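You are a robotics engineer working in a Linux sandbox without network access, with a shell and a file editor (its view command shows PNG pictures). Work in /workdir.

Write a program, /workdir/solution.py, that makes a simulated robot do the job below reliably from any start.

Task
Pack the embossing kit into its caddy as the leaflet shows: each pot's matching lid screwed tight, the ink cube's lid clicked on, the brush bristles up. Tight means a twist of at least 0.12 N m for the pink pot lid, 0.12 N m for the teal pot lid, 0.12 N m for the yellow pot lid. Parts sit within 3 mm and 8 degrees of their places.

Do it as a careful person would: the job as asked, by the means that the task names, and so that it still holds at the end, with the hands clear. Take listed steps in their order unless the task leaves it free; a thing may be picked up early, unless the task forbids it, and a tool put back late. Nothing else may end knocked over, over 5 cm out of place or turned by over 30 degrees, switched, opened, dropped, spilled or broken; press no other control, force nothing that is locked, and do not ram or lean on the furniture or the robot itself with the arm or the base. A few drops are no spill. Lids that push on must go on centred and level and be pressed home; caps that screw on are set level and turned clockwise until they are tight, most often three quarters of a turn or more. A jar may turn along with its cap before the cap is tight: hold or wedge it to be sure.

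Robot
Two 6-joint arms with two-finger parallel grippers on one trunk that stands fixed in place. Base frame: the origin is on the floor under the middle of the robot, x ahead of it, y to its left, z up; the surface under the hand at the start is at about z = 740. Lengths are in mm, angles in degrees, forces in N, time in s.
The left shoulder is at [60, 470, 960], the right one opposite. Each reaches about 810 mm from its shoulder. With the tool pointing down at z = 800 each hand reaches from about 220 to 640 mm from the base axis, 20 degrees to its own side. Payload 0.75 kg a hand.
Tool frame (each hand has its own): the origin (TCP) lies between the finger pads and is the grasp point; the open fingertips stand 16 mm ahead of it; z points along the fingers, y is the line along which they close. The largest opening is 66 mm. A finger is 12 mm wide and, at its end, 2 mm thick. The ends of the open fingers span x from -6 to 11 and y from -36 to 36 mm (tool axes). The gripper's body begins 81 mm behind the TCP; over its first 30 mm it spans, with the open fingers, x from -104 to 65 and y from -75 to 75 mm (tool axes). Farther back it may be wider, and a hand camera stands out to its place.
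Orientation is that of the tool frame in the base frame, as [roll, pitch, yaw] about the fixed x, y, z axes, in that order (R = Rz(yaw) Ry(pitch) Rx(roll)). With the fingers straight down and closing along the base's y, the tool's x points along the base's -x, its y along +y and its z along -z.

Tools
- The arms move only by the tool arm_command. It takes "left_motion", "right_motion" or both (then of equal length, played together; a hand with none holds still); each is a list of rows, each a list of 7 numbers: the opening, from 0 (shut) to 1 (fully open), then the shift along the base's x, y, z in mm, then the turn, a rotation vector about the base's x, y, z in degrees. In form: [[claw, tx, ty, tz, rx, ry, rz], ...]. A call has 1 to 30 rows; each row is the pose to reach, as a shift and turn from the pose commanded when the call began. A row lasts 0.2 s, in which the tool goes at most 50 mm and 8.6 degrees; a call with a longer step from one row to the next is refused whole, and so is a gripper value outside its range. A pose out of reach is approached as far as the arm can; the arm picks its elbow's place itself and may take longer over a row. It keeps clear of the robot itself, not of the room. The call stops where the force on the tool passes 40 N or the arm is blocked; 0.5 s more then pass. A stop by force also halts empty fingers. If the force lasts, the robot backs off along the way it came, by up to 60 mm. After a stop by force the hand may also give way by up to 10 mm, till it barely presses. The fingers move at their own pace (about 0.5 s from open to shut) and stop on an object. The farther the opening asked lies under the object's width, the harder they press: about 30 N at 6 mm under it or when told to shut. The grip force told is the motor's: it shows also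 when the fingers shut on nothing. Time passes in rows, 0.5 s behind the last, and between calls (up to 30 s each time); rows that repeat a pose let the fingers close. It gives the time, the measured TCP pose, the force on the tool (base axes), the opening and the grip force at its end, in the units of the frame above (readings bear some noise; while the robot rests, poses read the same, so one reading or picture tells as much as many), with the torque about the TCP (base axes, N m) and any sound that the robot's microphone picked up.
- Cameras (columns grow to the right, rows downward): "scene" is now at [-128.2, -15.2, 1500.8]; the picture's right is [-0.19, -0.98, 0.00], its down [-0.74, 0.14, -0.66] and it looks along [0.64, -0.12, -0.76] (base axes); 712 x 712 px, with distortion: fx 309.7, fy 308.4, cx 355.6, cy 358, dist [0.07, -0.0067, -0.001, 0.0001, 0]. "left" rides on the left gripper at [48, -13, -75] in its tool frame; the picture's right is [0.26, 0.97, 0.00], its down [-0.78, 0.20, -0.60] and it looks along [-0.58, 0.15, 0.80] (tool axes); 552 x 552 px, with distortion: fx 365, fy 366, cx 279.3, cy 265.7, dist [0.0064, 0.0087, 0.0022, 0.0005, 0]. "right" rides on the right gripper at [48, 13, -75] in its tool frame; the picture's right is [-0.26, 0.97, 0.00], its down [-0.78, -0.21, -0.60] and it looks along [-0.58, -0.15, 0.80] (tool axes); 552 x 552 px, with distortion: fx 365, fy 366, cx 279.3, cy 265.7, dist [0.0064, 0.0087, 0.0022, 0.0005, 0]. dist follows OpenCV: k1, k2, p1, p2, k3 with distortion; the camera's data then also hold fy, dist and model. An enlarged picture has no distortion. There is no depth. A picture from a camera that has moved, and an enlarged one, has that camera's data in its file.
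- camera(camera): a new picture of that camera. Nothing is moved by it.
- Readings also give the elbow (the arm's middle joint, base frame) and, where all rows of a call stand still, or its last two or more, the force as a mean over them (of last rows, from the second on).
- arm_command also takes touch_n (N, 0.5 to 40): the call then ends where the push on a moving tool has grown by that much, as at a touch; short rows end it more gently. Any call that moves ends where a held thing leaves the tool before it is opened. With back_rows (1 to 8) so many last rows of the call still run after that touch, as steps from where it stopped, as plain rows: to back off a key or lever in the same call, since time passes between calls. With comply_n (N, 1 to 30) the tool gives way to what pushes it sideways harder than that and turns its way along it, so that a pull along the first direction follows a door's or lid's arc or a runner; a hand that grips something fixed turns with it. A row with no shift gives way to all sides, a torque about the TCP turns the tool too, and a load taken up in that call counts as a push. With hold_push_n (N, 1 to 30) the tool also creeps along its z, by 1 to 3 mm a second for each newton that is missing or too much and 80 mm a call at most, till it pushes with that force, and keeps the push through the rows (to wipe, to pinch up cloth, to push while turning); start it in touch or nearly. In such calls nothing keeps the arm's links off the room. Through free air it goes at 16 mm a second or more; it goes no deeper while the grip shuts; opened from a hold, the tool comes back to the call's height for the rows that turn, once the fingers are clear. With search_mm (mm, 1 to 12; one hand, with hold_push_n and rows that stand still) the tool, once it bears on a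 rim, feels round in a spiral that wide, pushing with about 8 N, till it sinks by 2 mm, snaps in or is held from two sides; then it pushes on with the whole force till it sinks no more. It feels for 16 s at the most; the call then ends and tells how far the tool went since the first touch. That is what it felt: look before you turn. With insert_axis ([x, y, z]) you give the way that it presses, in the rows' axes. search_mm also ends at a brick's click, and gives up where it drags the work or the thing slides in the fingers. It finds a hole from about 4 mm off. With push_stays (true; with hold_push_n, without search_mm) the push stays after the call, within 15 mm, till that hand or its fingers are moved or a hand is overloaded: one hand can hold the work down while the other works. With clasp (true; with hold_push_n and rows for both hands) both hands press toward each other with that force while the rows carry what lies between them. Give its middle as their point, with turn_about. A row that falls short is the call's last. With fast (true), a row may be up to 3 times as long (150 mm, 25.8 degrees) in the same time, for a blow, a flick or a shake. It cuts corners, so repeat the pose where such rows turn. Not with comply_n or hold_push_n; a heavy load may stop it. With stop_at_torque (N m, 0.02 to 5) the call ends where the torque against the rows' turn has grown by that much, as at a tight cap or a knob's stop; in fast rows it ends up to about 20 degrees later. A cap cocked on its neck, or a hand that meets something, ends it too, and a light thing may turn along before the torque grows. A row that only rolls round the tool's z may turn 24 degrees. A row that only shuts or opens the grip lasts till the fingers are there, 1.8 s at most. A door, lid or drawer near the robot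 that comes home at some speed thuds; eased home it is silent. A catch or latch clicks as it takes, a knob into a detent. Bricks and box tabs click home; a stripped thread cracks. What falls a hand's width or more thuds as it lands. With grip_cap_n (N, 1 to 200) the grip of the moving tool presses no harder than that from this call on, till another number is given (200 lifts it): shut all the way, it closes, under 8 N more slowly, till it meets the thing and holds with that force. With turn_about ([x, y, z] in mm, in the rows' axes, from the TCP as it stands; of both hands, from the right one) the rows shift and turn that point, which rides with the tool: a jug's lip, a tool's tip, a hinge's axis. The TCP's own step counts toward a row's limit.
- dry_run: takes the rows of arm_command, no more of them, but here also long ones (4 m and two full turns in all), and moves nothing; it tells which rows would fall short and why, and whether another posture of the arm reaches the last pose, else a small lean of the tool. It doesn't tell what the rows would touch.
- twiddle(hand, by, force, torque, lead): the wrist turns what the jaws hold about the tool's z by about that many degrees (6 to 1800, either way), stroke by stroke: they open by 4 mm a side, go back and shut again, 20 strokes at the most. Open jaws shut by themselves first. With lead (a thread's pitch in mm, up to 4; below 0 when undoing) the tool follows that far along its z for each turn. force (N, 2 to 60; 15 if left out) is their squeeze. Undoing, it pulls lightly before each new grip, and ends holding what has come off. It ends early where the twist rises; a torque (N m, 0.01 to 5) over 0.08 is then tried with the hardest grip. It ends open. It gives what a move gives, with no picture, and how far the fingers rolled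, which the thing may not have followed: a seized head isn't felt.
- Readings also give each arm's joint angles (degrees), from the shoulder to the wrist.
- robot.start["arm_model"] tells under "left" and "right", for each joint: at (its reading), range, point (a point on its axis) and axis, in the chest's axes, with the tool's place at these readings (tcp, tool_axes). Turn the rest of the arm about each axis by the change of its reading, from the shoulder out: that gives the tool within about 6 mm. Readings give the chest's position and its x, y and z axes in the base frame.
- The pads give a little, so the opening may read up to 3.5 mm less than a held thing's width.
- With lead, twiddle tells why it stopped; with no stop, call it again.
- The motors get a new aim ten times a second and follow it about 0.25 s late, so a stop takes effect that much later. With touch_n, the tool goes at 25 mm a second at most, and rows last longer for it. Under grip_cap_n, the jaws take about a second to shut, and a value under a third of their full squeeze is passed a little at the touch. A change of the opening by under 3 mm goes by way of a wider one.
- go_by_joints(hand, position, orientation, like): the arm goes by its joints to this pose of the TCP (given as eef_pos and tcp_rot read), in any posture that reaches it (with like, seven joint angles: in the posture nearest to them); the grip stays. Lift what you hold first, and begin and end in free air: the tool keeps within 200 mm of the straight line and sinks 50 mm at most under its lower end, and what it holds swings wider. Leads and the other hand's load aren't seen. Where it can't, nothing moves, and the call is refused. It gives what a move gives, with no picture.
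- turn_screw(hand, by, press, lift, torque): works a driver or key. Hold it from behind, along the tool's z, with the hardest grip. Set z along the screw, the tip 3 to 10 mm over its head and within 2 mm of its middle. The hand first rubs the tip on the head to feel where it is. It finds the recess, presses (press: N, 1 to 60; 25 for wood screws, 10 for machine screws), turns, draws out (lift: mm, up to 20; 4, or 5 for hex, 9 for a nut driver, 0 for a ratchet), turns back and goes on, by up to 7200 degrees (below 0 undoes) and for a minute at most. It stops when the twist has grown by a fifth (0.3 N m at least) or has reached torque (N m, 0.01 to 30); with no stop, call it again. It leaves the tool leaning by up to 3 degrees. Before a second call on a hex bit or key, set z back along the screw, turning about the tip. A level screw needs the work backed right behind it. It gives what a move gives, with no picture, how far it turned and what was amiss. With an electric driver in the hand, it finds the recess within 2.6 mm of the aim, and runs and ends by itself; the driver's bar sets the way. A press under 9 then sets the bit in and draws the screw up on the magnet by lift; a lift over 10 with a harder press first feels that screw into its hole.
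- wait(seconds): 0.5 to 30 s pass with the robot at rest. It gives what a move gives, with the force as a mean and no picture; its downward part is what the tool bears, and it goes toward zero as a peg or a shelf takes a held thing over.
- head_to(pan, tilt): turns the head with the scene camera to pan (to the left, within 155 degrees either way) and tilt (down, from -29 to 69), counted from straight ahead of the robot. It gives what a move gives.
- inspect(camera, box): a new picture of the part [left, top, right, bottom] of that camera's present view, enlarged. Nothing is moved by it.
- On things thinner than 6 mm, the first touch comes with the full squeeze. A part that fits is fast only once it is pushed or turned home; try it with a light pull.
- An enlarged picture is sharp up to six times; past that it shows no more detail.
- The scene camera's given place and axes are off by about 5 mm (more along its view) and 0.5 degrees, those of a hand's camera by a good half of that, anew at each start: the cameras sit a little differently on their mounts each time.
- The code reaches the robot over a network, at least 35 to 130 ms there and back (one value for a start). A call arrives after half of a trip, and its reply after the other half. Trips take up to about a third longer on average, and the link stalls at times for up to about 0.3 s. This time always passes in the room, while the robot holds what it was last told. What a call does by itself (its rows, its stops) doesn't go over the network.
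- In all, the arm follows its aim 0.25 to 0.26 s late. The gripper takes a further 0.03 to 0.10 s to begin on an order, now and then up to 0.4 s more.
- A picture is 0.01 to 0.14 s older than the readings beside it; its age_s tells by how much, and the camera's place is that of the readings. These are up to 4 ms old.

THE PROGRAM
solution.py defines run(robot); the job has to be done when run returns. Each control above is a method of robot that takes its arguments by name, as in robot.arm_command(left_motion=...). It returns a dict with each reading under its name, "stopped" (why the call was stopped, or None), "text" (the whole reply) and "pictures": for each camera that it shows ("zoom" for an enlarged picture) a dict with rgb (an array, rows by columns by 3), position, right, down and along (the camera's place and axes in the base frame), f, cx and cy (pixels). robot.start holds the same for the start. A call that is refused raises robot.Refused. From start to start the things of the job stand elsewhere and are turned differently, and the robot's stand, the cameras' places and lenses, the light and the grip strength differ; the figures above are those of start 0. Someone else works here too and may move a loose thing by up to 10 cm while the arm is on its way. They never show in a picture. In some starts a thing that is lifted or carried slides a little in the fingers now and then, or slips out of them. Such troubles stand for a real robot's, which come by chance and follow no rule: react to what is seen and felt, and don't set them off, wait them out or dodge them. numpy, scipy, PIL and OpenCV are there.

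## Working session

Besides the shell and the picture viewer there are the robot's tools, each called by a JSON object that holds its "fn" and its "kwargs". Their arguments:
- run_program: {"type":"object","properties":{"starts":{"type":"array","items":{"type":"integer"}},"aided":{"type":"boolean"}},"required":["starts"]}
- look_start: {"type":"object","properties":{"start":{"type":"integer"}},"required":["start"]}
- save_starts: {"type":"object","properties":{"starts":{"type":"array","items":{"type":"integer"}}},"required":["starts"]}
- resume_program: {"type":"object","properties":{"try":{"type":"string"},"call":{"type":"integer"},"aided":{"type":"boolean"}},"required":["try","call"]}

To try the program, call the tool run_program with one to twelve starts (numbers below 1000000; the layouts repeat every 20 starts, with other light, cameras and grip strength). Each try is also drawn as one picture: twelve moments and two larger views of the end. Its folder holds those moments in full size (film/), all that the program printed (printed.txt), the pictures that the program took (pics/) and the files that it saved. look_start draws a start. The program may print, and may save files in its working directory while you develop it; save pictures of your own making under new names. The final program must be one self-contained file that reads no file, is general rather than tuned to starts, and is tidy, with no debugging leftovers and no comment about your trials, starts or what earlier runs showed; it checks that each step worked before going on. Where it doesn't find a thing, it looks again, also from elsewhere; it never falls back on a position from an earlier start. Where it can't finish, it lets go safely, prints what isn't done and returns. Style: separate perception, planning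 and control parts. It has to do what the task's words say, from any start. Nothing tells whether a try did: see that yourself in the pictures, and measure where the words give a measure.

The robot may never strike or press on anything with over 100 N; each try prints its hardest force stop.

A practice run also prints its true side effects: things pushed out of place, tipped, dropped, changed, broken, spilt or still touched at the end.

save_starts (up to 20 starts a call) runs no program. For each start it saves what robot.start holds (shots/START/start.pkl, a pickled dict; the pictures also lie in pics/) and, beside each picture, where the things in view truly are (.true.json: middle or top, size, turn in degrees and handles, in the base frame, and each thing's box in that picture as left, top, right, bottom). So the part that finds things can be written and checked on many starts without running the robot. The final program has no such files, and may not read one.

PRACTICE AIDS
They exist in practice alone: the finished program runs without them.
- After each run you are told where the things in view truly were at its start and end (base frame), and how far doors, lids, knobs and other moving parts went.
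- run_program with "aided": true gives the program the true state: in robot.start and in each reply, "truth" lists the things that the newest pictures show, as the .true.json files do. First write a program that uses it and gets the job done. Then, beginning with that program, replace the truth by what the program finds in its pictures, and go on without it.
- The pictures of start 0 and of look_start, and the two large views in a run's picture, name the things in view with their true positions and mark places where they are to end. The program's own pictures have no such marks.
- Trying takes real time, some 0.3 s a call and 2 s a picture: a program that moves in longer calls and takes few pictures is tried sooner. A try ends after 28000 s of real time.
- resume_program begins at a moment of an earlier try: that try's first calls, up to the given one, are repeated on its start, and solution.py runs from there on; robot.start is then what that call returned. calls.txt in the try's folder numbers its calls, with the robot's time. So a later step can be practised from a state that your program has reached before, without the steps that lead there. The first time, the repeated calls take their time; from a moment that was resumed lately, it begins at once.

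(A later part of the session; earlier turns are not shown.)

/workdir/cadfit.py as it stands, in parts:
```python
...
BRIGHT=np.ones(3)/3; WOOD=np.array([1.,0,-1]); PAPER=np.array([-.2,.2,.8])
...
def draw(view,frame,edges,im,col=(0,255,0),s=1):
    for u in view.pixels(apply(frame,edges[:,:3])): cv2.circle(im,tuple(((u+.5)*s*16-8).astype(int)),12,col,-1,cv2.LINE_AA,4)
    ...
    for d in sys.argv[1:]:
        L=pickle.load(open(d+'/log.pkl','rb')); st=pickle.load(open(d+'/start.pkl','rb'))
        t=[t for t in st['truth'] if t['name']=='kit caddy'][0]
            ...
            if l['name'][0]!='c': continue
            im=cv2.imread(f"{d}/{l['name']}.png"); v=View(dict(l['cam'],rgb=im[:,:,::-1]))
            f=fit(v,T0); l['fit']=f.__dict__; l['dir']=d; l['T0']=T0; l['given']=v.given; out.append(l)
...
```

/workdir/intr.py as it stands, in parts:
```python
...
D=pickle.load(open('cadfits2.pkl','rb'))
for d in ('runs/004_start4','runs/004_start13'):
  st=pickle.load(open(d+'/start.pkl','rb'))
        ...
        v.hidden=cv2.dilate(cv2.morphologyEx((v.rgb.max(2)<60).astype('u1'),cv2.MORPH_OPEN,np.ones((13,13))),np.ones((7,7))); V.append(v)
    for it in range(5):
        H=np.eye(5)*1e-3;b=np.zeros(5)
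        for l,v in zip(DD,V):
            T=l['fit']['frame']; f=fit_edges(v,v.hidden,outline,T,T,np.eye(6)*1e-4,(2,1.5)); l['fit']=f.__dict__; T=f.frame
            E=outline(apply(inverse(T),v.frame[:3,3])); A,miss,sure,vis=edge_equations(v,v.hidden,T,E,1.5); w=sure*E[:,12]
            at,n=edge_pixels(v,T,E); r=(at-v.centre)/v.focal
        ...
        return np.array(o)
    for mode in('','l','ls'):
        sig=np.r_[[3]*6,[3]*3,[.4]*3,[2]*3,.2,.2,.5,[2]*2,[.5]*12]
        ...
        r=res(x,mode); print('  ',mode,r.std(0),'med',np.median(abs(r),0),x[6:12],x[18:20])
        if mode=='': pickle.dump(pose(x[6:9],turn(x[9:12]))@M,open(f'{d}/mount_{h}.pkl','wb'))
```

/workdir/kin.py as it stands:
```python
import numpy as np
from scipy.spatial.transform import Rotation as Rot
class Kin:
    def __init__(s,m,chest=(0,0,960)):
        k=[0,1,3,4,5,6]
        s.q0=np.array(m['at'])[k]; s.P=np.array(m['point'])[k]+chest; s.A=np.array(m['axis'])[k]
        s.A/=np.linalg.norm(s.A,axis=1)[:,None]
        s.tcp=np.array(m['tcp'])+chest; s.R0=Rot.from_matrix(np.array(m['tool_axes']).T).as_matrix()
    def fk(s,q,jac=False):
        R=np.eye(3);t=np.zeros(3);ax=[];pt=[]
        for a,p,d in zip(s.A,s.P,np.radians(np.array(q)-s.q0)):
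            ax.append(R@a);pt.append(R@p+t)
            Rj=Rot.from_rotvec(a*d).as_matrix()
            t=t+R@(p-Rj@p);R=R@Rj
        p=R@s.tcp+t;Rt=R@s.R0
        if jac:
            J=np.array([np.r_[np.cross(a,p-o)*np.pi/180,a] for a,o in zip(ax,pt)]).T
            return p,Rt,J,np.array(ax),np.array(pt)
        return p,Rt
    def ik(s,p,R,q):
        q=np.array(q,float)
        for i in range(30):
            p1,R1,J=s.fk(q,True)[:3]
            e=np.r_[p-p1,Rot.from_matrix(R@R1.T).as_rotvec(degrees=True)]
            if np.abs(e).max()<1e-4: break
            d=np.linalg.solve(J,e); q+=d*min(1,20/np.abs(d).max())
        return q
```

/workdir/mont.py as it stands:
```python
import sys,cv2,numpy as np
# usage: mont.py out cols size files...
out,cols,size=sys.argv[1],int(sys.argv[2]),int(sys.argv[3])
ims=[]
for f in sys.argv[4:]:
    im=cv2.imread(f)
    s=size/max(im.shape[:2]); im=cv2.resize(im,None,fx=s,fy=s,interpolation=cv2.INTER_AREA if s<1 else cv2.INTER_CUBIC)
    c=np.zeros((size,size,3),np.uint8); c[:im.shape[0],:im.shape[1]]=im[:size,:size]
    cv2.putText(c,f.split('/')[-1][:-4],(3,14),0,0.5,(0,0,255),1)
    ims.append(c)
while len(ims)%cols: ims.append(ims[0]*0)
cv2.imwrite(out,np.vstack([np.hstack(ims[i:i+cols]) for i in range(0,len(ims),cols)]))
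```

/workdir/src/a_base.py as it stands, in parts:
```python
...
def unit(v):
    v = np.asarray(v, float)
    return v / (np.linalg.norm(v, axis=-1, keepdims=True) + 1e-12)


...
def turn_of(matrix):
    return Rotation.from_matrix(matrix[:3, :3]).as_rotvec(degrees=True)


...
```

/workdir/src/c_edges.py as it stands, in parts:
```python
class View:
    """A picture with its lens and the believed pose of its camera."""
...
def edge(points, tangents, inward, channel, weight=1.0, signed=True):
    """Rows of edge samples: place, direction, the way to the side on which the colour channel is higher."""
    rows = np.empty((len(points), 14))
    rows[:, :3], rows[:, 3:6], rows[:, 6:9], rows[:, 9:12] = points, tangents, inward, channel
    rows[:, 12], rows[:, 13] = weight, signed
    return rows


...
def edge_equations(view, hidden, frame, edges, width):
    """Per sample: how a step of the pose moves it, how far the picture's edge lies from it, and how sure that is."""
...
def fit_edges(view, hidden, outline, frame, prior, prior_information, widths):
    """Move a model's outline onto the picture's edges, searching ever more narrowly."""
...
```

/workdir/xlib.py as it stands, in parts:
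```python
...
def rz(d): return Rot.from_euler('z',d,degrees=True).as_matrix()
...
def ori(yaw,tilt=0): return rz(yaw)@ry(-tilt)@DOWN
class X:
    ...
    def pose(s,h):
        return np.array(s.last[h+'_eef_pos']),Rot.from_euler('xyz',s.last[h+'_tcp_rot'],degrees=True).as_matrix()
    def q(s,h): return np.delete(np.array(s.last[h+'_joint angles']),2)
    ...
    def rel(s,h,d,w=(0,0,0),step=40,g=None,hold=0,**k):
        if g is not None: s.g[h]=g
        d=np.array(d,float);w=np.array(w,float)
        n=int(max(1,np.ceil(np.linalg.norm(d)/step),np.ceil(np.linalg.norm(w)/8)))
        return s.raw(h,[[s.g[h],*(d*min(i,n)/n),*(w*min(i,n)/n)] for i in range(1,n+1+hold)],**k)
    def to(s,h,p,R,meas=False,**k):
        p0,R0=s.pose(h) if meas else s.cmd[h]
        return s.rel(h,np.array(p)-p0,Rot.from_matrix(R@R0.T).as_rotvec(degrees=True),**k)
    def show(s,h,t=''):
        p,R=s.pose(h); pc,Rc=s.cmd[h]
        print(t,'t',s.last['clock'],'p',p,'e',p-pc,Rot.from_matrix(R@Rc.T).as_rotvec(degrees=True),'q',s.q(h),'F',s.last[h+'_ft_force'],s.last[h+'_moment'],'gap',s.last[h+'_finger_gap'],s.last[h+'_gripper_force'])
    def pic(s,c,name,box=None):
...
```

View /workdir/v/a.png

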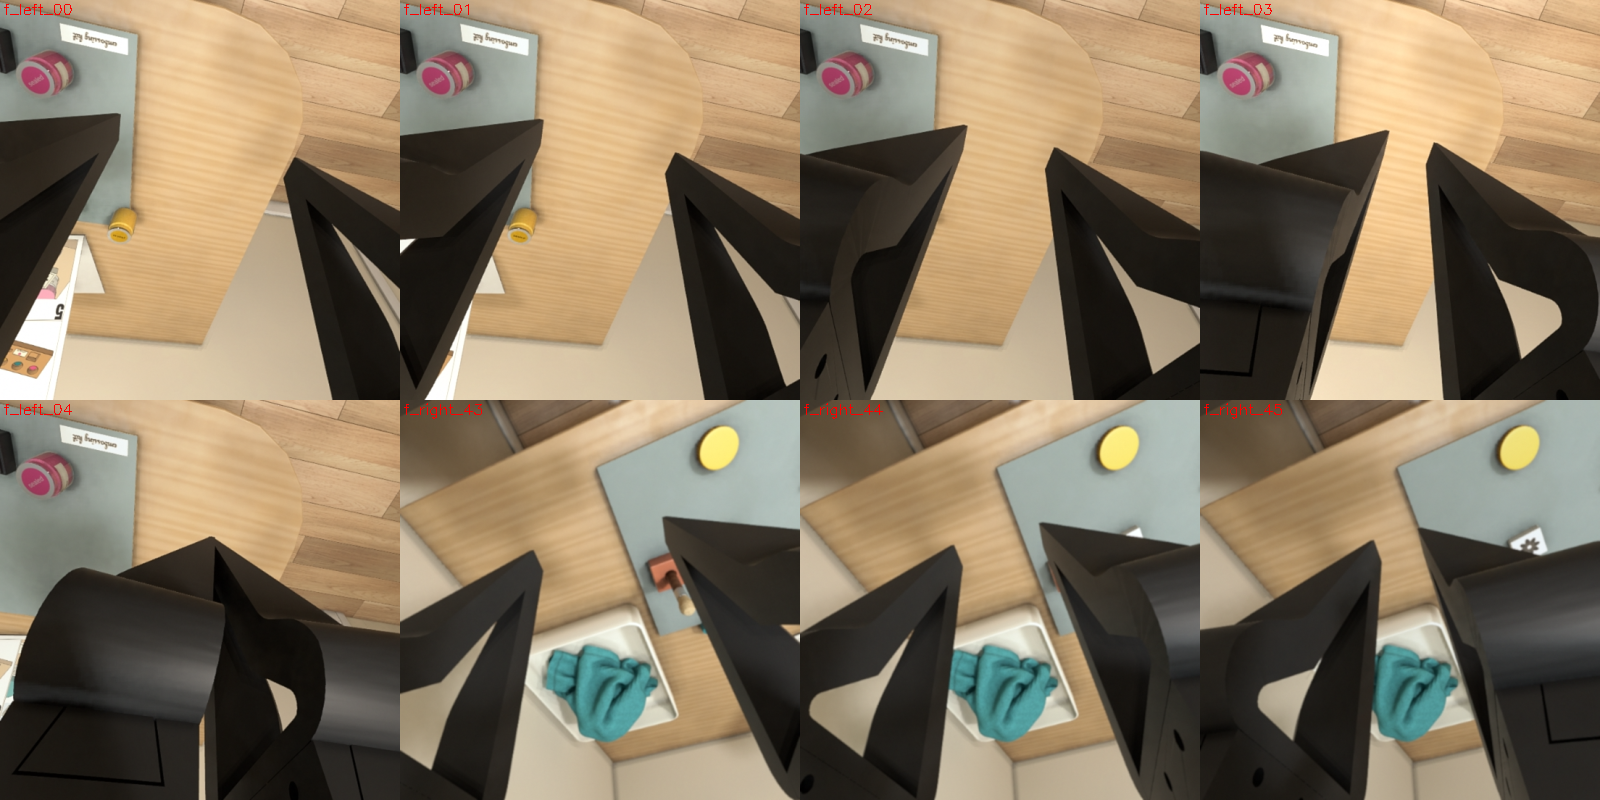

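```bash
cd /workdir
cat > finfit.py <<'E'
from cadfit import *
FACES=[(0,1,2,3),(4,5,6,7),(0,1,5,4),(1,2,6,5),(2,3,7,6),(3,0,4,7)]
def block_edges(c,eye,n=None):
    mid=c.mean(0); vis=[];o=[]
    for f in FACES:
        v=c[list(f)]; nn=np.cross(v[2]-v[0],v[3]-v[1]); nn*=np.sign(nn@(v.mean(0)-mid)); vis.append(nn@(eye-v.mean(0))>0)
    for i,j in itertools.combinations(range(6),2):
        e=sorted(set(FACES[i])&set(FACES[j]))
        if e and i!=1:
            k=24 if i>1 else 6; sh=(np.arange(k)[:,None]+.75)/(k+.5); a,b=c[e]
            o.append((edge(a+sh*(b-a),unit(b-a),unit(mid-(a+b)/2),-BRIGHT,1 if np.linalg.norm(a-b)>4 else .3),np.full(k,vis[i]!=vis[j])))
    return o
g=dict(x0=-5.,x1=5.,zt=16.,yi=0.,yo=2.,X0=-12.,X1=12.,Yi=0.,Yo=16.,X1o=12.)
def fing(g,gap,eye):
    o=[]
    for s in(1,-1):
        c=np.array([[g['x0'],g['yi'],g['zt']],[g['x1'],g['yi'],g['zt']],[g['x1'],g['yo'],g['zt']],[g['x0'],g['yo'],g['zt']],
                    [g['X0'],g['Yi'],-20],[g['X1'],g['Yi'],-20],[g['X1o'],g['Yo'],-20],[g['X0'],g['Yo'],-20]])
        c[:,1]=(c[:,1]+gap/2)*s; o+=block_edges(c,eye)
    return np.vstack([a for a,b in o]),np.concatenate([b for a,b in o])
S=[]
for d in ('runs/004_start4','runs/004_start13'):
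    for l in pickle.load(open(d+'/log.pkl','rb')):
        if l['name'][0]=='f':
            h=l['name'].split('_')[1]; gap=l['read'][h+'_finger_gap']
            im=cv2.imread(f"{d}/{l['name']}.png")
            if gap>25: S.append((View(dict(l['cam'],rgb=im[:,:,::-1]),pickle.load(open(f'{d}/mount_{h}.pkl','rb'))),gap,im,d[-2:]+h))
keys=list(g)
for wd in (20,20,15,12,8,8,5,5,3,3,3,2,2,2):
    H=np.eye(len(keys))*.5;b=np.zeros(len(keys))
    for v,gap,im,_ in S:
        E,m=fing(g,gap,v.frame[:3,3]); A,miss,sure,vis=edge_equations(v,v.hidden,np.eye(4),E[m],wd); w=sure*E[m][:,12]
        B=np.array([np.sum((fing(dict(g,**{k:g[k]+1e-3}),gap,v.frame[:3,3])[0]-E)[m][:,:3]/1e-3*A[:,:3],1) for k in keys]).T
        H+=B.T@(B*w[:,None]); b+=B.T@(w*miss)
    for k,x in zip(keys,np.linalg.solve(H,b)): g[k]+=x
print({k:round(float(x),2) for k,x in g.items()})
for i,(v,gap,im,n) in enumerate(S):
    ol=lambda eye:(lambda E,m:E[m])(*fing(g,gap,eye))
    f=fit_edges(v,v.hidden,ol,np.eye(4),np.eye(4),np.diag([.01]*3+[1e3]*3),(5,3,2,2)); print(n,gap,f.frame[:3,3],round(f.support,2))
    draw(v,np.eye(4),ol(v.frame[:3,3]),im); cv2.imwrite(f'v/f{i}.png',im)
E
python3 finfit.py; python3 mont.py v/a.png 3 500 v/f0.png v/f10.png v/f12.png
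```

```text
{'x0': -1.58, 'x1': 8.38, 'zt': 15.42, 'yi': -0.06, 'yo': 1.23, 'X0': -13.76, 'X1': 12.0, 'Yi': 3.2, 'Yo': 15.92, 'X1o': 15.67}
t4left 66.1 [ 1.04 -0.98  0.65] 1.0
t4left 50.3 [ 0.96 -0.95  0.92] 1.0
t4left 32.8 [ 1.65 -1.12 -0.86] 1.0
t4left 65.7 [ 1.17 -1.01  0.3 ] 1.0
t4right 66.2 [-0.14  0.25  0.88] 1.0
t4right 49.9 [0.15 0.34 0.23] 0.95
t4right 33.0 [0.21 0.36 0.16] 1.0
t4right 66.1 [-0.07  0.27  0.71] 1.0
13left 65.7 [-0.01  0.41  0.35] 1.0
13left 49.9 [-0.02  0.4   0.46] 1.0
13left 33.0 [0.05 0.36 0.37] 1.0
13left 65.9 [-0.14  0.46  0.67] 1.0
13right 66.0 [ 0.1  -0.1  -1.24] 1.0
13right 49.9 [ 0.29 -0.07 -1.64] 0.99
13right 32.7 [ 0.85  0.1  -2.98] 0.99
13right 65.7 [ 0.07 -0.11 -1.18] 1.0
```

View /workdir/v/a.png

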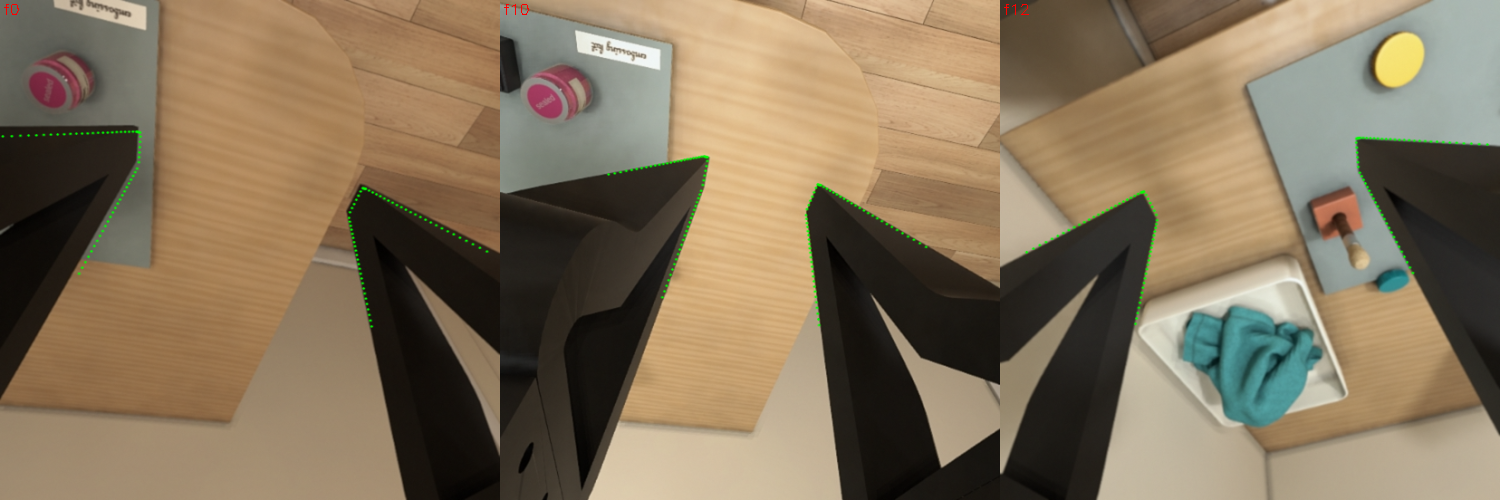

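```bash
cd /workdir; python3 - <<'E'
s=open('intr.py').read()
a=s.index("    for it in range(5):"); b=s.index("    K=Kin")
s=s[:a]+"""    for l,v in zip(DD,V):
        T=l['fit']['frame']; f=fit_edges(v,v.hidden,outline,T,T,np.eye(6)*1e-4,(3,2,2,1.5,1.5,1.5)); l['fit']=f.__dict__
"""+s[b:]
s=s.replace("for mode in('','l','ls')","for mode in('',)")
s+="""
        for i,(s,e) in enumerate(zip(S,r)):
            if abs(e[:3]).max()>1 or abs(e[3:]).max()>.4:
                C=np.linalg.inv(DD[i]['fit']['information'])
                print('     ',i,e,'dq',np.linalg.solve(K.fk(s['q'],True)[2],e),s['q'].round(),round(DD[i]['fit']['support'],2),round(DD[i]['fit']['count']),np.sqrt(np.diag(C))[3:])
"""
open('intr2.py','w').write(s)
E
python3 intr2.py | tr -s ' '
```

```text
 [0.74 0.97 0.76 0.35 0.26 0.12] med [0.15 0.32 0.29 0.13 0.1 0.04] [-3.87 2.57 -0.6 -0.23 0.07 -0.02] [0. 0.]
 2 [ 0.5 0.73 -1.46 -0.39 0.11 -0.04] dq [-0.24 -0.11 0.48 0.32 -0.62 -0.41] [ 56. 24. 89. 1. 69. -38.] 0.98 153 [0.48 0.37 0.17]
 5 [-2.27 -0.52 -0.61 0.08 -0.79 0.17] dq [ 0.53 -0.52 0.93 -0.63 -0.89 0.84] [48. 22. 81. 0. 78. 49.] 0.97 74 [0.95 0.91 0.29]
 9 [-0.05 0.02 -1.26 -0.26 -0.13 0.02] dq [-0.03 -0.04 0.38 0.2 -0.6 -0.23] [ 51. -2. 117. 13. 48. -28.] 1.0 224 [0.34 0.25 0.17]
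 11 [ 3.13 5.11 -2.57 -1.67 0.69 -0.6 ] dq [-1.45 -0.84 1.78 1.54 -1.91 -2.63] [55. 17. 95. -0. 70. 69.] 0.99 68 [1.02 1.05 0.4 ]
 14 [ 0.48 -0.43 1.37 0.22 0.37 0.09] dq [-0.12 0.27 -0.68 0.22 0.8 -0.11] [60. 19. 90. -0. 72. 80.] 0.97 101 [0.65 0.71 0.23]
 18 [-0.1 1.12 -2.03 -0.62 -0.25 0.13] dq [-0.2 -0.37 1.03 0.23 -1.29 -0.08] [47. 19. 94. -4. 62. 31.] 0.99 80 [0.83 0.47 0.31]
 19 [ 1.59 0.86 0.24 -0.29 0.86 -0.15] dq [-0.65 0.16 -0.33 1.02 0.43 -1.34] [ 54. 22. 100. -0. 58. 77.] 0.96 58 [0.93 0.8 0.25]
 35 [ 0.79 0.93 -1.37 -0.57 0.27 0.03] dq [-0.42 -0.07 0.42 0.63 -0.63 -0.73] [53. 24. 98. -0. 60. 57.] 0.97 59 [0.93 0.8 0.15]
 [0.37 0.44 0.44 0.15 0.15 0.07] med [0.22 0.24 0.23 0.1 0.06 0.03] [ 0.62 0.33 -4.18 0.19 -0.24 0.03] [0. 0.]
 14 [ 0.29 1.31 0.32 -0.39 0.07 -0.15] dq [ 0.12 0.45 -0.81 -0.14 0.73 0.31] [57. 28. 83. -0. 71. 74.] 0.98 60 [0.58 0.51 0.23]
 25 [ 0.9 -1.35 0.73 0.24 0.31 0.16] dq [-0.29 -0.33 0.46 0.38 -0.2 -0.46] [ 64. 41. 49. 1. 91. -57.] 0.98 168 [0.64 0.44 0.14]
 30 [-0.13 0.14 -1.47 0.22 -0.4 -0.01] dq [ 0.14 0.01 0.46 -0.69 -0.71 0.79] [ 57. 11. 110. -22. 43. 49.] 0.99 135 [0.25 0.33 0.21]
 32 [ 1.13 -0.05 0.31 0. 0.46 -0.09] dq [-0.22 0.99 -1.97 0.36 1.27 -0.09] [51. 54. 30. -0. 97. 94.] 0.95 165 [0.54 0.6 0.19]
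 [0.62 0.79 1.23 0.23 0.2 0.1 ] med [0.23 0.24 0.14 0.09 0.07 0.05] [-1.07 -1.13 0.7 -0.05 0.38 0.04] [0. 0.]
 4 [-1.42 -0.06 -0.24 0.09 -0.39 0.2 ] dq [ 0.26 -0.38 0.75 -0.35 -0.49 0.46] [ 60. 49. 42. 1. 92. -48.] 0.98 160 [0.4 0.35 0.15]
 8 [ 1.97 -3.47 7.12 -0.95 -0.67 -0.05] dq [ 0.04 9.84 -21.19 -0.01 10.19 0.04] [ 56. 63. 13. 0. 104. 4.] 0.98 245 [0.29 0.32 0.08]
 11 [-0.96 -0.05 -0.83 -0.04 -0.47 -0.06] dq [ 0.29 -0.2 0.47 -0.4 -0.55 0.38] [58. 17. 93. -0. 72. 77.] 1.0 61 [0.77 0.83 0.6 ]
 14 [ 0.05 2.11 0.06 -0.39 0.03 -0.32] dq [-0.22 -0.56 0.84 0.2 -0.62 -0.6 ] [63. 19. 89. -0. 73. 88.] 0.99 75 [0.7 0.63 0.42]
 32 [-1.76 -0.84 -0.26 0.2 -0.45 0.32] dq [ 0.38 -0.09 0.21 -0.48 -0.17 0.73] [ 60. 44. 51. 1. 86. -50.] 0.99 158 [0.41 0.36 0.17]
 35 [-0.89 -1.24 1.4 0.62 -0.01 0.08] dq [ 0.35 0.24 -0.7 -0.39 0.97 0.63] [56. 24. 97. -0. 61. 65.] 1.0 35 [1.15 0.71 0.46]
 [0.43 0.35 0.46 0.2 0.15 0.06] med [0.28 0.18 0.26 0.16 0.12 0.04] [-0.61 0.35 -1.74 0.02 0.36 0.07] [0. 0.]
 1 [ 0.17 0.03 -1.48 0.35 0.12 -0.02] dq [-0.14 -0.07 0.4 0.33 -0.5 -0.16] [44. 39. 57. 0. 84. -5.] 0.91 193 [0.32 0.34 0.11]
 2 [1.34 0.12 0.11 0.05 0.39 0. ] dq [-0.25 0.34 -0.59 0.34 0.44 -0.3 ] [55. 32. 66. 0. 84. 65.] 0.98 264 [0.26 0.43 0.11]
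 13 [-0.38 -1.25 0.06 0.55 -0.08 0.07] dq [-0.18 -0.66 1.15 0.31 -0.96 -0.29] [ 48. 37. 63. -0. 81. 102.] 0.94 150 [0.72 0.56 0.2 ]
 34 [ 0.66 -0.49 -1.12 0.26 0.19 0. ] dq [-0.22 -0.03 0.26 0.31 -0.32 -0.27] [52. 27. 71. 0. 83. 9.] 0.99 276 [0.32 0.48 0.11]
```

```bash
cd /workdir
cat > fr.py <<'E'
from cadfit import *; from kin import *
for d in ('runs/004_start4','runs/004_start13'):
  st=pickle.load(open(d+'/start.pkl','rb')); L=pickle.load(open(d+'/log.pkl','rb'))
  for h in('left','right'):
    K=Kin(st['arm_model'][h]); Q=[];E=[];Gv=[]
    for l in L:
        if not l['name'].startswith('c_'+h): continue
        r=l['read']; q=K.ik(np.array(r[h+'_eef_pos']),Rot.from_euler('xyz',r[h+'_tcp_rot'],degrees=True).as_matrix(),np.delete(r[h+'_joint angles'],2))
        if q[2]<25: break
        qc=K.ik(*l['cmd'][h],q); Q.append(q);E.append(qc-q)
        p,R,J,ax,pt=K.fk(q,True)
        com=[(1,(pt[1]+pt[2])/2,.8),(2,(pt[2]+pt[4])/2,.75),(4,pt[4]*.6+p*.4,.9)]
        Gv.append([sum(m*ax[j]@np.cross(c-pt[j],[0,0,-9.81e-3]) for k,c,m in com if k>=j) for j in range(6)])
    Q,E,Gv=map(np.array,(Q,E,Gv)); print(d,h,len(Q))
    if len(Q)<7: continue
    dq=np.diff(Q,axis=0)
    for j in range(6):
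        m=abs(dq[:,j])>.3
        A=np.c_[np.ones(m.sum()),np.sign(dq[m,j]),Gv[1:][m,j]-Gv[:,j].mean()]; x=np.linalg.lstsq(A,E[1:][m,j],rcond=1e-3)[0]
        print('  j',j,m.sum(),x,'g',Gv[:,j].mean().round(2),'rms',np.std(A@x-E[1:][m,j]).round(2))
E
python3 fr.py
```

```text
runs/004_start4 left 8
  j 0 7 [0.17 0.22 0.  ] g 0.0 rms 0.18
  j 1 7 [-0.09  1.1  -0.97] g 7.11 rms 0.8
  j 2 7 [0.13 0.48 1.41] g 3.48 rms 0.2
  j 3 7 [ -0.14   0.   -41.75] g -0.02 rms 0.59
  j 4 7 [-0.94 -0.09 -0.88] g 0.07 rms 0.3
  j 5 7 [ 0.78 -0.22  0.  ] g 0.0 rms 0.63
runs/004_start4 right 5
runs/004_start13 left 8
  j 0 7 [0.05 0.28 0.  ] g 0.0 rms 0.09
  j 1 7 [-0.41  1.31 -1.13] g 7.67 rms 0.77
  j 2 6 [0.28 0.8  2.65] g 3.54 rms 0.19
  j 3 6 [ -0.06   0.09 -34.23] g -0.02 rms 0.36
  j 4 7 [-1.26  0.23  0.69] g 0.07 rms 0.55
  j 5 7 [ 0.34 -0.17  0.  ] g 0.0 rms 0.42
runs/004_start13 right 35
  j 0 34 [0.07 0.13 0.  ] g 0.0 rms 0.16
  j 1 32 [-0.74  1.07 -0.39] g 7.57 rms 0.31
  j 2 34 [0.52 0.37 1.45] g 3.53 rms 0.52
  j 3 28 [-0.16 -0.22 -4.56] g -0.0 rms 0.34
  j 4 34 [-1.22  0.14 -0.71] g 0.04 rms 0.5
  j 5 34 [0.15 0.11 0.  ] g 0.0 rms 0.37
```

```bash
cd /workdir; cat xlib.py kin.py > solution.py; cat >> solution.py <<'E'
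def run(robot):
    x=X(robot); rng=np.random.default_rng(1); out=[]
    pickle.dump(robot.start,open('start.pkl','wb'))
    park={'left':[280,400,1000],'right':[280,-400,1000]}
    f=open('log.txt','w')
    print(robot.dry_run(left_motion=[[1,0,0,0,0,0,0]])['text'],file=f)
    print(robot.dry_run(left_motion=[[1,500,0,0,0,0,0]])['text'],file=f)
    for h in park: x.to(h,park[h],ori(0))
    for h in('left','right'):
      K=Kin(robot.start['arm_model'][h]); sg=1 if h=='left' else -1
      for p,yaw,tilt in [([400,50*sg,900],-50*sg,0),([380,280*sg,900],20*sg,0),([480,0,880],-45*sg,30)]:
        R=ori(yaw,tilt)
        x.to(h,p,R)
        x.last=robot.go_by_joints(hand=h,position=p,orientation=Rot.from_matrix(R).as_euler('xyz',degrees=True).tolist())
        print(x.last['text'],file=f)
        x.cmd[h]=(np.array(p,float),R); q0=K.ik(np.array(p,float),R,x.q(h)); qc=q0.copy()
        rec=[]
        for k in range(60):
            if k%6:
                s=rng.choice([.3,.7,1.5,4])
                qc=np.clip(qc+rng.normal(size=6)*s,q0-[6,3,4,6,6,9],q0+[6,3,4,6,6,9])
            x.to(h,*K.fk(qc),hold=1,step=25)
            rec.append((qc.copy(),x.pose(h),x.q(h),x.last['clock'],x.last[h+'_ft_force'],x.last[h+'_moment']))
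        out.append((h,rec))
      x.to(h,park[h],ori(0))
    pickle.dump(out,open('steps.pkl','wb'))
E
```

```text
(no output)
```

{"fn": "run_program", "kwargs": {"starts": [4,13]}}

```text
start 4: the program ran to its end; ended at 408 s after 378 calls; force stops 0; side effects: none; picture: runs/005_start4/film.png
truly, at the start (base frame, mm): kit caddy middle [389.0, 7.0, 760.0], turned -18.0 degrees; pink powder pot middle [346.0, 259.0, 773.0], turned 163.0 degrees; teal powder pot middle [358.0, 142.0, 773.0], turned 0.0 degrees; yellow powder pot middle [467.0, 197.0, 773.0], turned -110.0 degrees; mini ink cube middle [554.0, -46.0, 763.0], turned 76.0 degrees; dusting brush middle [464.0, -339.0, 803.0], turned 92.0 degrees; pink pot lid middle [551.0, 33.0, 755.0], turned -102.0 degrees; teal pot lid middle [574.0, -119.0, 755.0], turned -108.0 degrees; yellow pot lid middle [369.0, -168.0, 755.0], turned 82.0 degrees; ink cube lid middle [331.0, -293.0, 755.0], turned -100.0 degrees; embossing kit project board middle [436.0, -25.0, 744.0], turned -88.0 degrees; brush stand middle [464.0, -339.0, 760.0], turned -88.0 degrees; embossing kit leaflet middle [744.0, -95.0, 873.0], turned -87.0 degrees
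truly, at the end (base frame, mm): kit caddy middle [389.0, 7.0, 760.0], turned -18.0 degrees; pink powder pot middle [346.0, 259.0, 773.0], turned 163.0 degrees; teal powder pot middle [358.0, 142.0, 773.0], turned 0.0 degrees; yellow powder pot middle [467.0, 197.0, 773.0], turned -110.0 degrees; mini ink cube middle [554.0, -46.0, 763.0], turned 76.0 degrees; dusting brush middle [464.0, -339.0, 803.0], turned 92.0 degrees; pink pot lid middle [551.0, 33.0, 755.0], turned -102.0 degrees; teal pot lid middle [574.0, -119.0, 755.0], turned -108.0 degrees; yellow pot lid middle [369.0, -168.0, 755.0], turned 82.0 degrees; ink cube lid middle [331.0, -293.0, 755.0], turned -100.0 degrees; brush stand middle [464.0, -339.0, 760.0], turned -88.0 degrees

start 13: the program ran to its end; ended at 397 s after 378 calls; force stops 0; side effects: none; picture: runs/005_start13/film.png
truly, at the start (base frame, mm): kit caddy middle [392.0, -27.0, 760.0], turned 63.0 degrees; pink powder pot middle [340.0, 238.0, 773.0], turned 127.0 degrees; teal powder pot middle [540.0, 236.0, 773.0], turned -179.0 degrees; yellow powder pot middle [556.0, 323.0, 773.0], turned 79.0 degrees; mini ink cube middle [329.0, 176.0, 763.0], turned 87.0 degrees; dusting brush middle [455.0, -347.0, 803.0], turned 90.0 degrees; pink pot lid middle [540.0, -58.0, 755.0], turned 98.0 degrees; teal pot lid middle [599.0, -298.0, 753.0], turned 22.0 degrees; yellow pot lid middle [322.0, -259.0, 755.0], turned 35.0 degrees; ink cube lid middle [450.0, -261.0, 755.0], turned -169.0 degrees; embossing kit project board middle [438.0, -32.0, 744.0], turned -90.0 degrees; brush stand middle [455.0, -347.0, 760.0], turned -90.0 degrees
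truly, at the end (base frame, mm): kit caddy middle [392.0, -27.0, 760.0], turned 63.0 degrees; pink powder pot middle [340.0, 238.0, 773.0], turned 127.0 degrees; teal powder pot middle [540.0, 236.0, 773.0], turned -179.0 degrees; yellow powder pot middle [556.0, 323.0, 773.0], turned 79.0 degrees; mini ink cube middle [329.0, 176.0, 763.0], turned 87.0 degrees; dusting brush middle [455.0, -347.0, 803.0], turned 90.0 degrees; pink pot lid middle [540.0, -58.0, 755.0], turned 98.0 degrees; teal pot lid middle [599.0, -298.0, 753.0], turned 22.0 degrees; yellow pot lid middle [322.0, -259.0, 755.0], turned 35.0 degrees; ink cube lid middle [450.0, -261.0, 755.0], turned -169.0 degrees; brush stand middle [455.0, -347.0, 760.0], turned -90.0 degrees
```

```bash
cd /workdir; head -12 runs/005_start4/log.txt | cut -c1-400; grep clock runs/005_start4/log.txt; sed -n 3,8p runs/005_start4/calls.txt; python3 -c "import matplotlib; print(matplotlib.__version__)"; cat > fr2.py <<'E'
from cadfit import *; from kin import *
W,H=260,200
img=np.full((H*4,W*6,3),255,'u1'); row=0; ALL=[]
for d in ('runs/005_start4','runs/005_start13'):
  st=pickle.load(open(d+'/start.pkl','rb')); O=pickle.load(open(d+'/steps.pkl','rb'))
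  for i,(h,rec) in enumerate(O):
    K=Kin(st['arm_model'][h]); Q=[];QC=[]
    for qc,(p,R),q,t,F,M in rec:
        p1,R1,J=K.fk(q,True)[:3]; e=np.r_[p-p1,turn_of(R@R1.T)]
        w=np.r_[[1/.1]*3,[1/.04]*3,[1/.04]*6]
        Q.append(q+np.linalg.lstsq(np.vstack([J,np.eye(6)])*w[:,None],np.r_[e,np.zeros(6)]*w,rcond=None)[0]); QC.append(qc)
    Q=np.array(Q);QC=np.array(QC); ALL.append((d,h,Q,QC))
    r=row+i//3
    for j in range(6):
        cv2.line(img,(j*W,r*H+H//2),(j*W+W-5,r*H+H//2),(200,200,200)); cv2.line(img,(j*W+W//2,r*H),(j*W+W//2,r*H+H-5),(200,200,200))
        for k in range(1,len(Q)):
            dq=Q[k,j]-Q[k-1,j]; e=QC[k,j]-Q[k,j]
            cv2.circle(img,(int(j*W+W/2+np.sign(dq)*abs(dq)**.5*45),int(r*H+H/2-e*(40 if j in(1,2) else 100))),2,[(255,0,0),(0,160,0),(0,0,255)][i%3],-1 if k%6 else 1)
  row+=2
cv2.imwrite('v/a.png',img); pickle.dump(ALL,open('steps_all.pkl','wb'))
E
python3 fr2.py
```

```text
every row is in reach
left hand would fall short: row 1 (row 1: the arm is stretched; short by 345.0 mm and 0.0 degrees; no clear posture reaches the last pose from here)
clock: 7.8
left_eef_pos: [397.4, 53.1, 893.8]
left_tcp_rot: [-179.9, -0.9, 129.8]
left_ft_force: [-9.5, 11.3, -0.6]
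left_moment: [0.07, 0.12, 0.02]
left_finger_gap: 66.1
left_gripper_force: 0.1
left_joint angles: [50.9, 41.7, 0.0, 58.1, 0.1, 81.1, 0.7]
left_elbow: [214.5, 278.9, 1143.5]
right_eef_pos: [280.8, -399.3, 1000.6]
clock: 7.8
clock: 72.9
clock: 138.1
clock: 209.7
clock: 275.2
clock: 340.6
3 2.4 s arm_command
4 4.3 s arm_command
5 6.9 s arm_command
6 7.8 s go_by_joints
7 8.8 s arm_command
8 9.8 s arm_commandTraceback (most recent call last):
  File "<string>", line 1, in <module>
    import matplotlib; print(matplotlib.__version__)
    ^^^^^^^^^^^^^^^^^
ModuleNotFoundError: No module named 'matplotlib'
```

View /workdir/v/a.png

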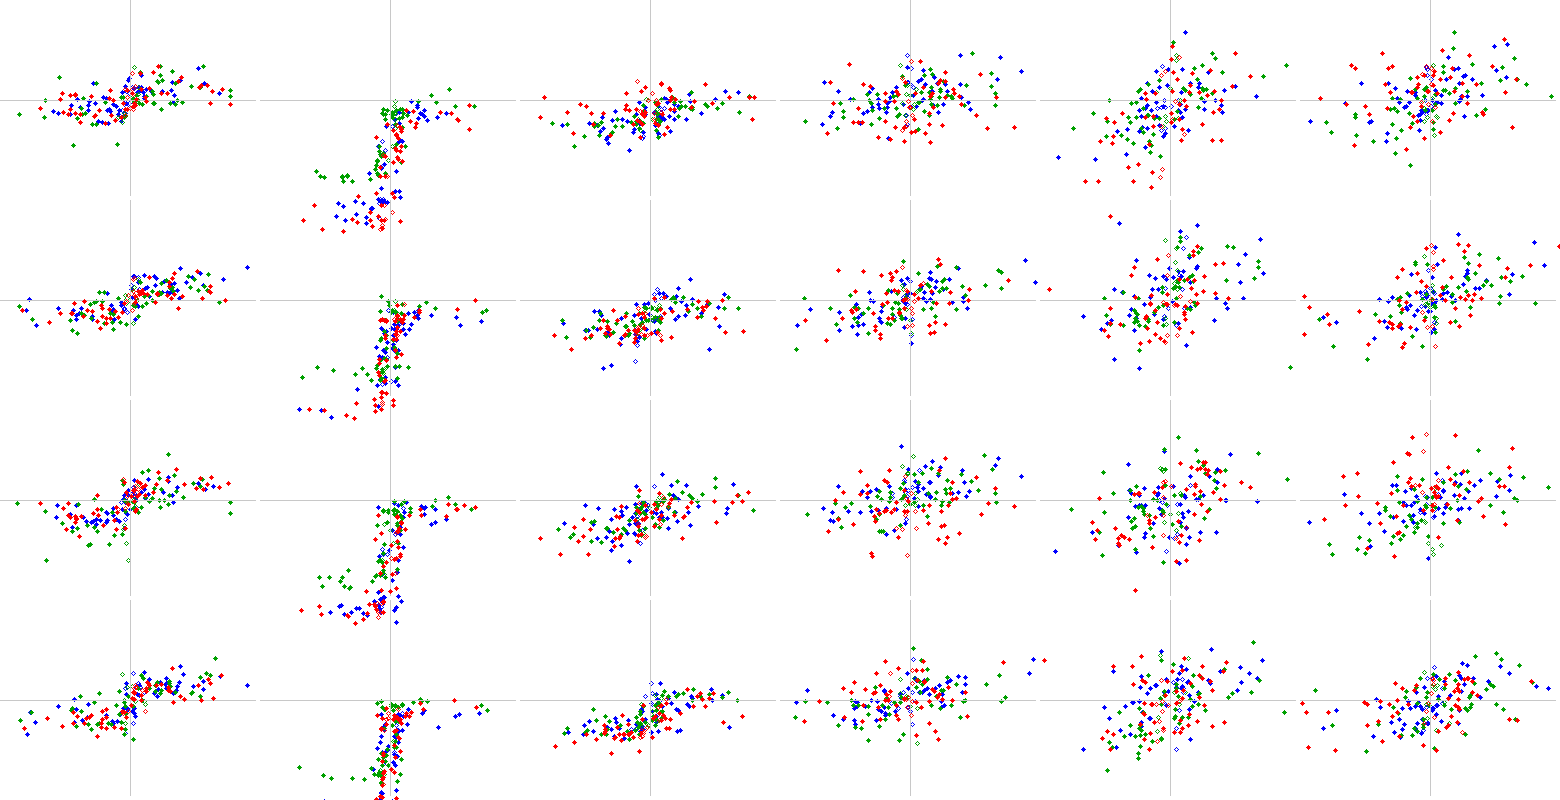

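```bash
cd /workdir; cat > fr3.py <<'E'
from cadfit import *; from kin import *
ALL=pickle.load(open('steps_all.pkl','rb'))
for d,h,Q,QC in ALL[3:4]+ALL[6:7]:
    K=Kin(pickle.load(open(d+'/start.pkl','rb'))['arm_model'][h])
    E=QC-Q; dq=np.diff(Q,axis=0); R=[]
    for j in range(6):
        A=np.c_[np.ones(59),np.tanh(dq[:,j]/.15),dq[:,j]]; x=np.linalg.lstsq(A,E[1:,j],rcond=None)[0]; R.append(E[1:,j]-A@x); print(x,R[-1].std().round(2),end=' ')
    print();print(np.corrcoef(R))
    if h=='right':
      for k in range(1,32):
        J=K.fk(Q[k],True)[2]
        print(k,QC[k]-QC[k-1],'dq',dq[k-1],'e',E[k])
E
python3 fr3.py | tr -s ' '
```

```text
[0.02 0.13 0.01] 0.09 [-1.28 0.97 0.04] 0.49 [-0.47 0.55 -0.18] 0.38 [-0.01 0.11 0.02] 0.14 [0.08 0.11 0.03] 0.28 [0.03 0.13 0.03] 0.17 
[[ 1. -0.27 -0.25 -0.5 0.25 0.31]
 [-0.27 1. 0.09 0.09 0.01 -0. ]
 [-0.25 0.09 1. -0.09 -0.75 0.05]
 [-0.5 0.09 -0.09 1. 0.15 -0.15]
 [ 0.25 0.01 -0.75 0.15 1. 0. ]
 [ 0.31 -0. 0.05 -0.15 0. 1. ]]
1 [ 0.67 0.45 0.23 1.58 -0.86 -0.53] dq [ 0.7 0.3 0.21 1.17 -0.74 -0.25] e [ 0.08 -0.32 -0.2 0.32 -0.09 -0.09]
2 [-0.3 0.26 0.08 0.33 0.29 -0.07] dq [-0.13 0.41 -0.01 0.55 -0.01 -0.21] e [-0.09 -0.46 -0.11 0.1 0.2 0.04]
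3 [-1.51 2.28 1.43 0.87 -0.53 -0.32] dq [-1.41 2.46 0.8 0.77 0.13 -0.12] e [-0.19 -0.64 0.52 0.2 -0.46 -0.16]
4 [-0.11 -0.1 -0.73 -0.02 -0.12 0.08] dq [-0.17 0.12 -0.09 0.1 -0.61 -0.01] e [-0.12 -0.86 -0.11 0.07 0.03 -0.07]
5 [ 0.59 -0.02 0.55 -1.8 -0.78 1.2 ] dq [ 0.31 0.01 0.34 -1.38 -0.56 1.02] e [ 0.15 -0.88 0.1 -0.35 -0.19 0.11]
6 [0. 0. 0. 0. 0. 0.] dq [ 0. 0.01 0.06 0. -0.02 0. ] e [ 0.15 -0.89 0.03 -0.35 -0.17 0.11]
7 [-0.37 -0.09 0.21 -0.27 0.21 -0.43] dq [-0.16 0.02 0.62 -0.39 -0.21 0. ] e [-0.06 -1. -0.38 -0.23 0.25 -0.32]
8 [-4.96 -5.79 -0.13 -1.33 1.26 -4.2 ] dq [-5.03 -4.06 -0.13 -1.3 1.54 -4.3 ] e [ 0.01 -2.73 -0.38 -0.26 -0.03 -0.22]
9 [ 1.77 0. -0.04 0.31 -0.18 -0.45] dq [ 1.6 -0.06 0.03 -0. -0.02 -0.7 ] e [ 0.18 -2.67 -0.45 0.06 -0.19 0.02]
10 [-1.77 1.36 0.98 1.39 -0.87 -1.18] dq [-1.43 -0.01 0.66 1.42 -1.14 -0.89] e [-0.16 -1.3 -0.13 0.03 0.08 -0.27]
11 [ 1.39 -0.18 0.33 0.51 0.99 -0.95] dq [ 1.22 -0.03 0.04 0.35 1.05 -1.01] e [ 0.01 -1.45 0.15 0.19 0.02 -0.22]
12 [0. 0. 0. 0. 0. 0.] dq [ 0.01 -0. 0.01 0. 0.1 0.01] e [-0. -1.44 0.14 0.19 -0.09 -0.23]
13 [-0.31 -0.22 -1.7 -0.08 -2.03 0.2 ] dq [-0.12 0.01 -1.28 0.13 -1.52 0.01] e [-0.19 -1.68 -0.28 -0.02 -0.6 -0.04]
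14 [ 0.79 0.88 -1.82 1.42 -1.31 -1.86] dq [ 0.52 -0.01 -1.38 1.41 -1.7 -1.51] e [ 0.08 -0.79 -0.73 -0.01 -0.21 -0.38]
15 [-0.26 0.05 0.24 -0.63 -0.16 0.27] dq [ 0.02 0.01 0. -0.43 -0.33 -0. ] e [-0.19 -0.75 -0.48 -0.22 -0.05 -0.11]
16 [ 0.14 0.35 -1.05 0.66 -1.1 0.13] dq [-0.03 0.23 -1.15 0.32 -0.46 -0.01] e [-0.02 -0.62 -0.38 0.12 -0.69 0.03]
17 [ 2.82 0.77 1.32 -0.91 -0.72 1.75] dq [ 2.65 0.41 1.29 -0.78 -1.52 1.58] e [ 0.15 -0.26 -0.35 -0. 0.11 0.2 ]
18 [0. 0. 0. 0. 0. 0.] dq [ 0.04 -0. 0.06 -0.02 -0.01 0.08] e [ 0.1 -0.26 -0.41 0.02 0.12 0.12]
19 [ 0. -0.04 -0.42 0.05 0.19 -0.24] dq [ 0. 0.01 0.02 0. -0. 0. ] e [ 0.1 -0.31 -0.85 0.07 0.31 -0.12]
20 [ 1.11 0.12 -0.2 -0.8 -0.27 -0.17] dq [ 1.11 0.16 -0.09 -0.8 -0.06 0.01] e [ 0.1 -0.35 -0.96 0.07 0.11 -0.3 ]
21 [ 2.05 -0.92 2.69 -1.39 0. 1.27] dq [ 1.93 -0.09 2.41 -1.18 -0.1 0.7 ] e [ 0.22 -1.18 -0.67 -0.14 0.21 0.26]
22 [-0.25 -0.04 0.13 -0.51 0. -0.03] dq [ 0.04 0. 0.01 -0.65 -0.02 0. ] e [-0.06 -1.22 -0.55 -0.01 0.24 0.23]
23 [-1.61 2.94 -2.27 -1.46 0.15 2.92] dq [-1.58 2.17 -2.05 -1.42 0.21 3.09] e [-0.1 -0.45 -0.77 -0.05 0.18 0.06]
24 [0. 0. 0. 0. 0. 0.] dq [-0.01 0.04 -0.1 -0. 0.08 -0.01] e [-0.09 -0.48 -0.68 -0.04 0.1 0.06]
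25 [ 1.06 -0.64 0.9 -0.6 -0.11 0.25] dq [ 0.82 0.01 0.13 -0.46 0. 0.32] e [ 0.15 -1.12 0.1 -0.19 -0.01 -0. ]
26 [ 0.62 0.27 -0.12 0.39 -0.04 -0.24] dq [ 0.58 -0.02 0.4 0.2 -0.15 -0.18] e [ 0.18 -0.84 -0.42 0. 0.1 -0.06]
27 [ 0.38 1.28 -2.2 1.53 2.54 1.11] dq [ 0.35 0.84 -1.86 1.61 2.47 0.41] e [ 0.21 -0.39 -0.76 -0.08 0.17 0.65]
28 [-0.01 -0.21 0.27 0.04 0.15 -0.11] dq [ 0.04 0.03 -0.04 -0.01 0.04 0.02] e [ 0.17 -0.63 -0.45 -0.03 0.28 0.53]
29 [-1.56 0.13 1.15 0.14 1.29 0.47] dq [-1.25 0.06 0.39 0.1 1.66 0.7 ] e [-0.13 -0.57 0.3 0.01 -0.09 0.29]
30 [0. 0. 0. 0. 0. 0.] dq [-0. 0.01 0.03 -0. -0. -0. ] e [-0.13 -0.58 0.27 0.01 -0.09 0.29]
31 [ 0.95 -0.13 -1.15 0.3 -0.12 -0.68] dq [ 0.76 0. -0.41 0.25 0.03 -0.09] e [ 0.07 -0.71 -0.47 0.07 -0.24 -0.29]
[-0.03 0.18 -0.02] 0.08 [-1.68 1.52 -0.31] 0.67 [-0.35 0.29 -0.02] 0.37 [0.07 0.11 0.02] 0.15 [-0.08 -0.02 0.08] 0.23 [-0.03 0.06 0.03] 0.15 
[[ 1. -0.02 -0.1 -0.26 0.05 0.29]
 [-0.02 1. -0.26 0.24 0.31 0.01]
 [-0.1 -0.26 1. 0.06 -0.76 0.06]
 [-0.26 0.24 0.06 1. -0.14 -0.28]
 [ 0.05 0.31 -0.76 -0.14 1. 0.02]
 [ 0.29 0.01 0.06 -0.28 0.02 1. ]]
```

```bash
cd /workdir; cat xlib.py kin.py > solution.py; cat >> solution.py <<'E'
def run(robot):
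    x=X(robot); f=open('log.txt','w')
    x.to('left',[280,400,1000],ori(0)); h='right'
    K=Kin(robot.start['arm_model'][h])
    p=np.array([400.,-50,900]); R=ori(50)
    x.to(h,p+[0,0,40],R)
    x.last=robot.go_by_joints(hand=h,position=p.tolist(),orientation=Rot.from_matrix(R).as_euler('xyz',degrees=True).tolist()); x.cmd[h]=(p,R)
    def show(t):
        pm,Rm=x.pose(h); q=K.ik(pm,Rm,x.q(h)); qc=K.ik(*x.cmd[h],q)
        print(t,(pm-p)@rz(50),'e',(x.cmd[h][0]-pm)@rz(50),'eq',qc-q,file=f)
    rad=rz(50)[:,0]; tan=rz(50)[:,1]
    for i in range(5): x.rel(h,[.01,0,0],hold=1); show('tiny')
    for i in range(5):
        x.rel(h,-rad*15-tan*10+[0,0,30],hold=1); x.rel(h,rad*15+tan*10-[0,0,30],hold=1); show('rep')
    for i in range(4):
        x.rel(h,-rad*15-tan*10+[0,0,30],hold=1); x.rel(h,rad*15+tan*10-[0,0,30],hold=4,step=2); show('slow')
    for i in range(30): x.rel(h,rad*.5,hold=1); show('rad')
    for i in range(16): x.rel(h,tan*.5,hold=1); show('tan')
E
```

```text
(no output)
```

{"fn": "run_program", "kwargs": {"starts": [4], "aided": true}}

```text
start 4: the program ran to its end; ended at 90 s after 72 calls; force stops 0; side effects: none; picture: runs/006_start4/film.png
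truly, at the start (base frame, mm): kit caddy middle [389.0, 7.0, 760.0], turned -18.0 degrees; pink powder pot middle [346.0, 259.0, 773.0], turned 163.0 degrees; teal powder pot middle [358.0, 142.0, 773.0], turned 0.0 degrees; yellow powder pot middle [467.0, 197.0, 773.0], turned -110.0 degrees; mini ink cube middle [554.0, -46.0, 763.0], turned 76.0 degrees; dusting brush middle [464.0, -339.0, 803.0], turned 92.0 degrees; pink pot lid middle [551.0, 33.0, 755.0], turned -102.0 degrees; teal pot lid middle [574.0, -119.0, 755.0], turned -108.0 degrees; yellow pot lid middle [369.0, -168.0, 755.0], turned 82.0 degrees; ink cube lid middle [331.0, -293.0, 755.0], turned -100.0 degrees; embossing kit project board middle [436.0, -25.0, 744.0], turned -88.0 degrees; brush stand middle [464.0, -339.0, 760.0], turned -88.0 degrees; embossing kit leaflet middle [744.0, -95.0, 873.0], turned -87.0 degrees
truly, at the end (base frame, mm): kit caddy middle [389.0, 7.0, 760.0], turned -18.0 degrees; pink powder pot middle [346.0, 259.0, 773.0], turned 163.0 degrees; teal powder pot middle [358.0, 142.0, 773.0], turned 0.0 degrees; yellow powder pot middle [467.0, 197.0, 773.0], turned -110.0 degrees; mini ink cube middle [554.0, -46.0, 763.0], turned 76.0 degrees; dusting brush middle [464.0, -339.0, 803.0], turned 92.0 degrees; pink pot lid middle [551.0, 33.0, 755.0], turned -102.0 degrees; teal pot lid middle [574.0, -119.0, 755.0], turned -108.0 degrees; yellow pot lid middle [369.0, -168.0, 755.0], turned 82.0 degrees; ink cube lid middle [331.0, -293.0, 755.0], turned -100.0 degrees; embossing kit project board middle [436.0, -25.0, 744.0], turned -88.0 degrees; brush stand middle [464.0, -339.0, 760.0], turned -88.0 degrees; embossing kit leaflet middle [744.0, -95.0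, 873.0], turned -87.0 degrees
```

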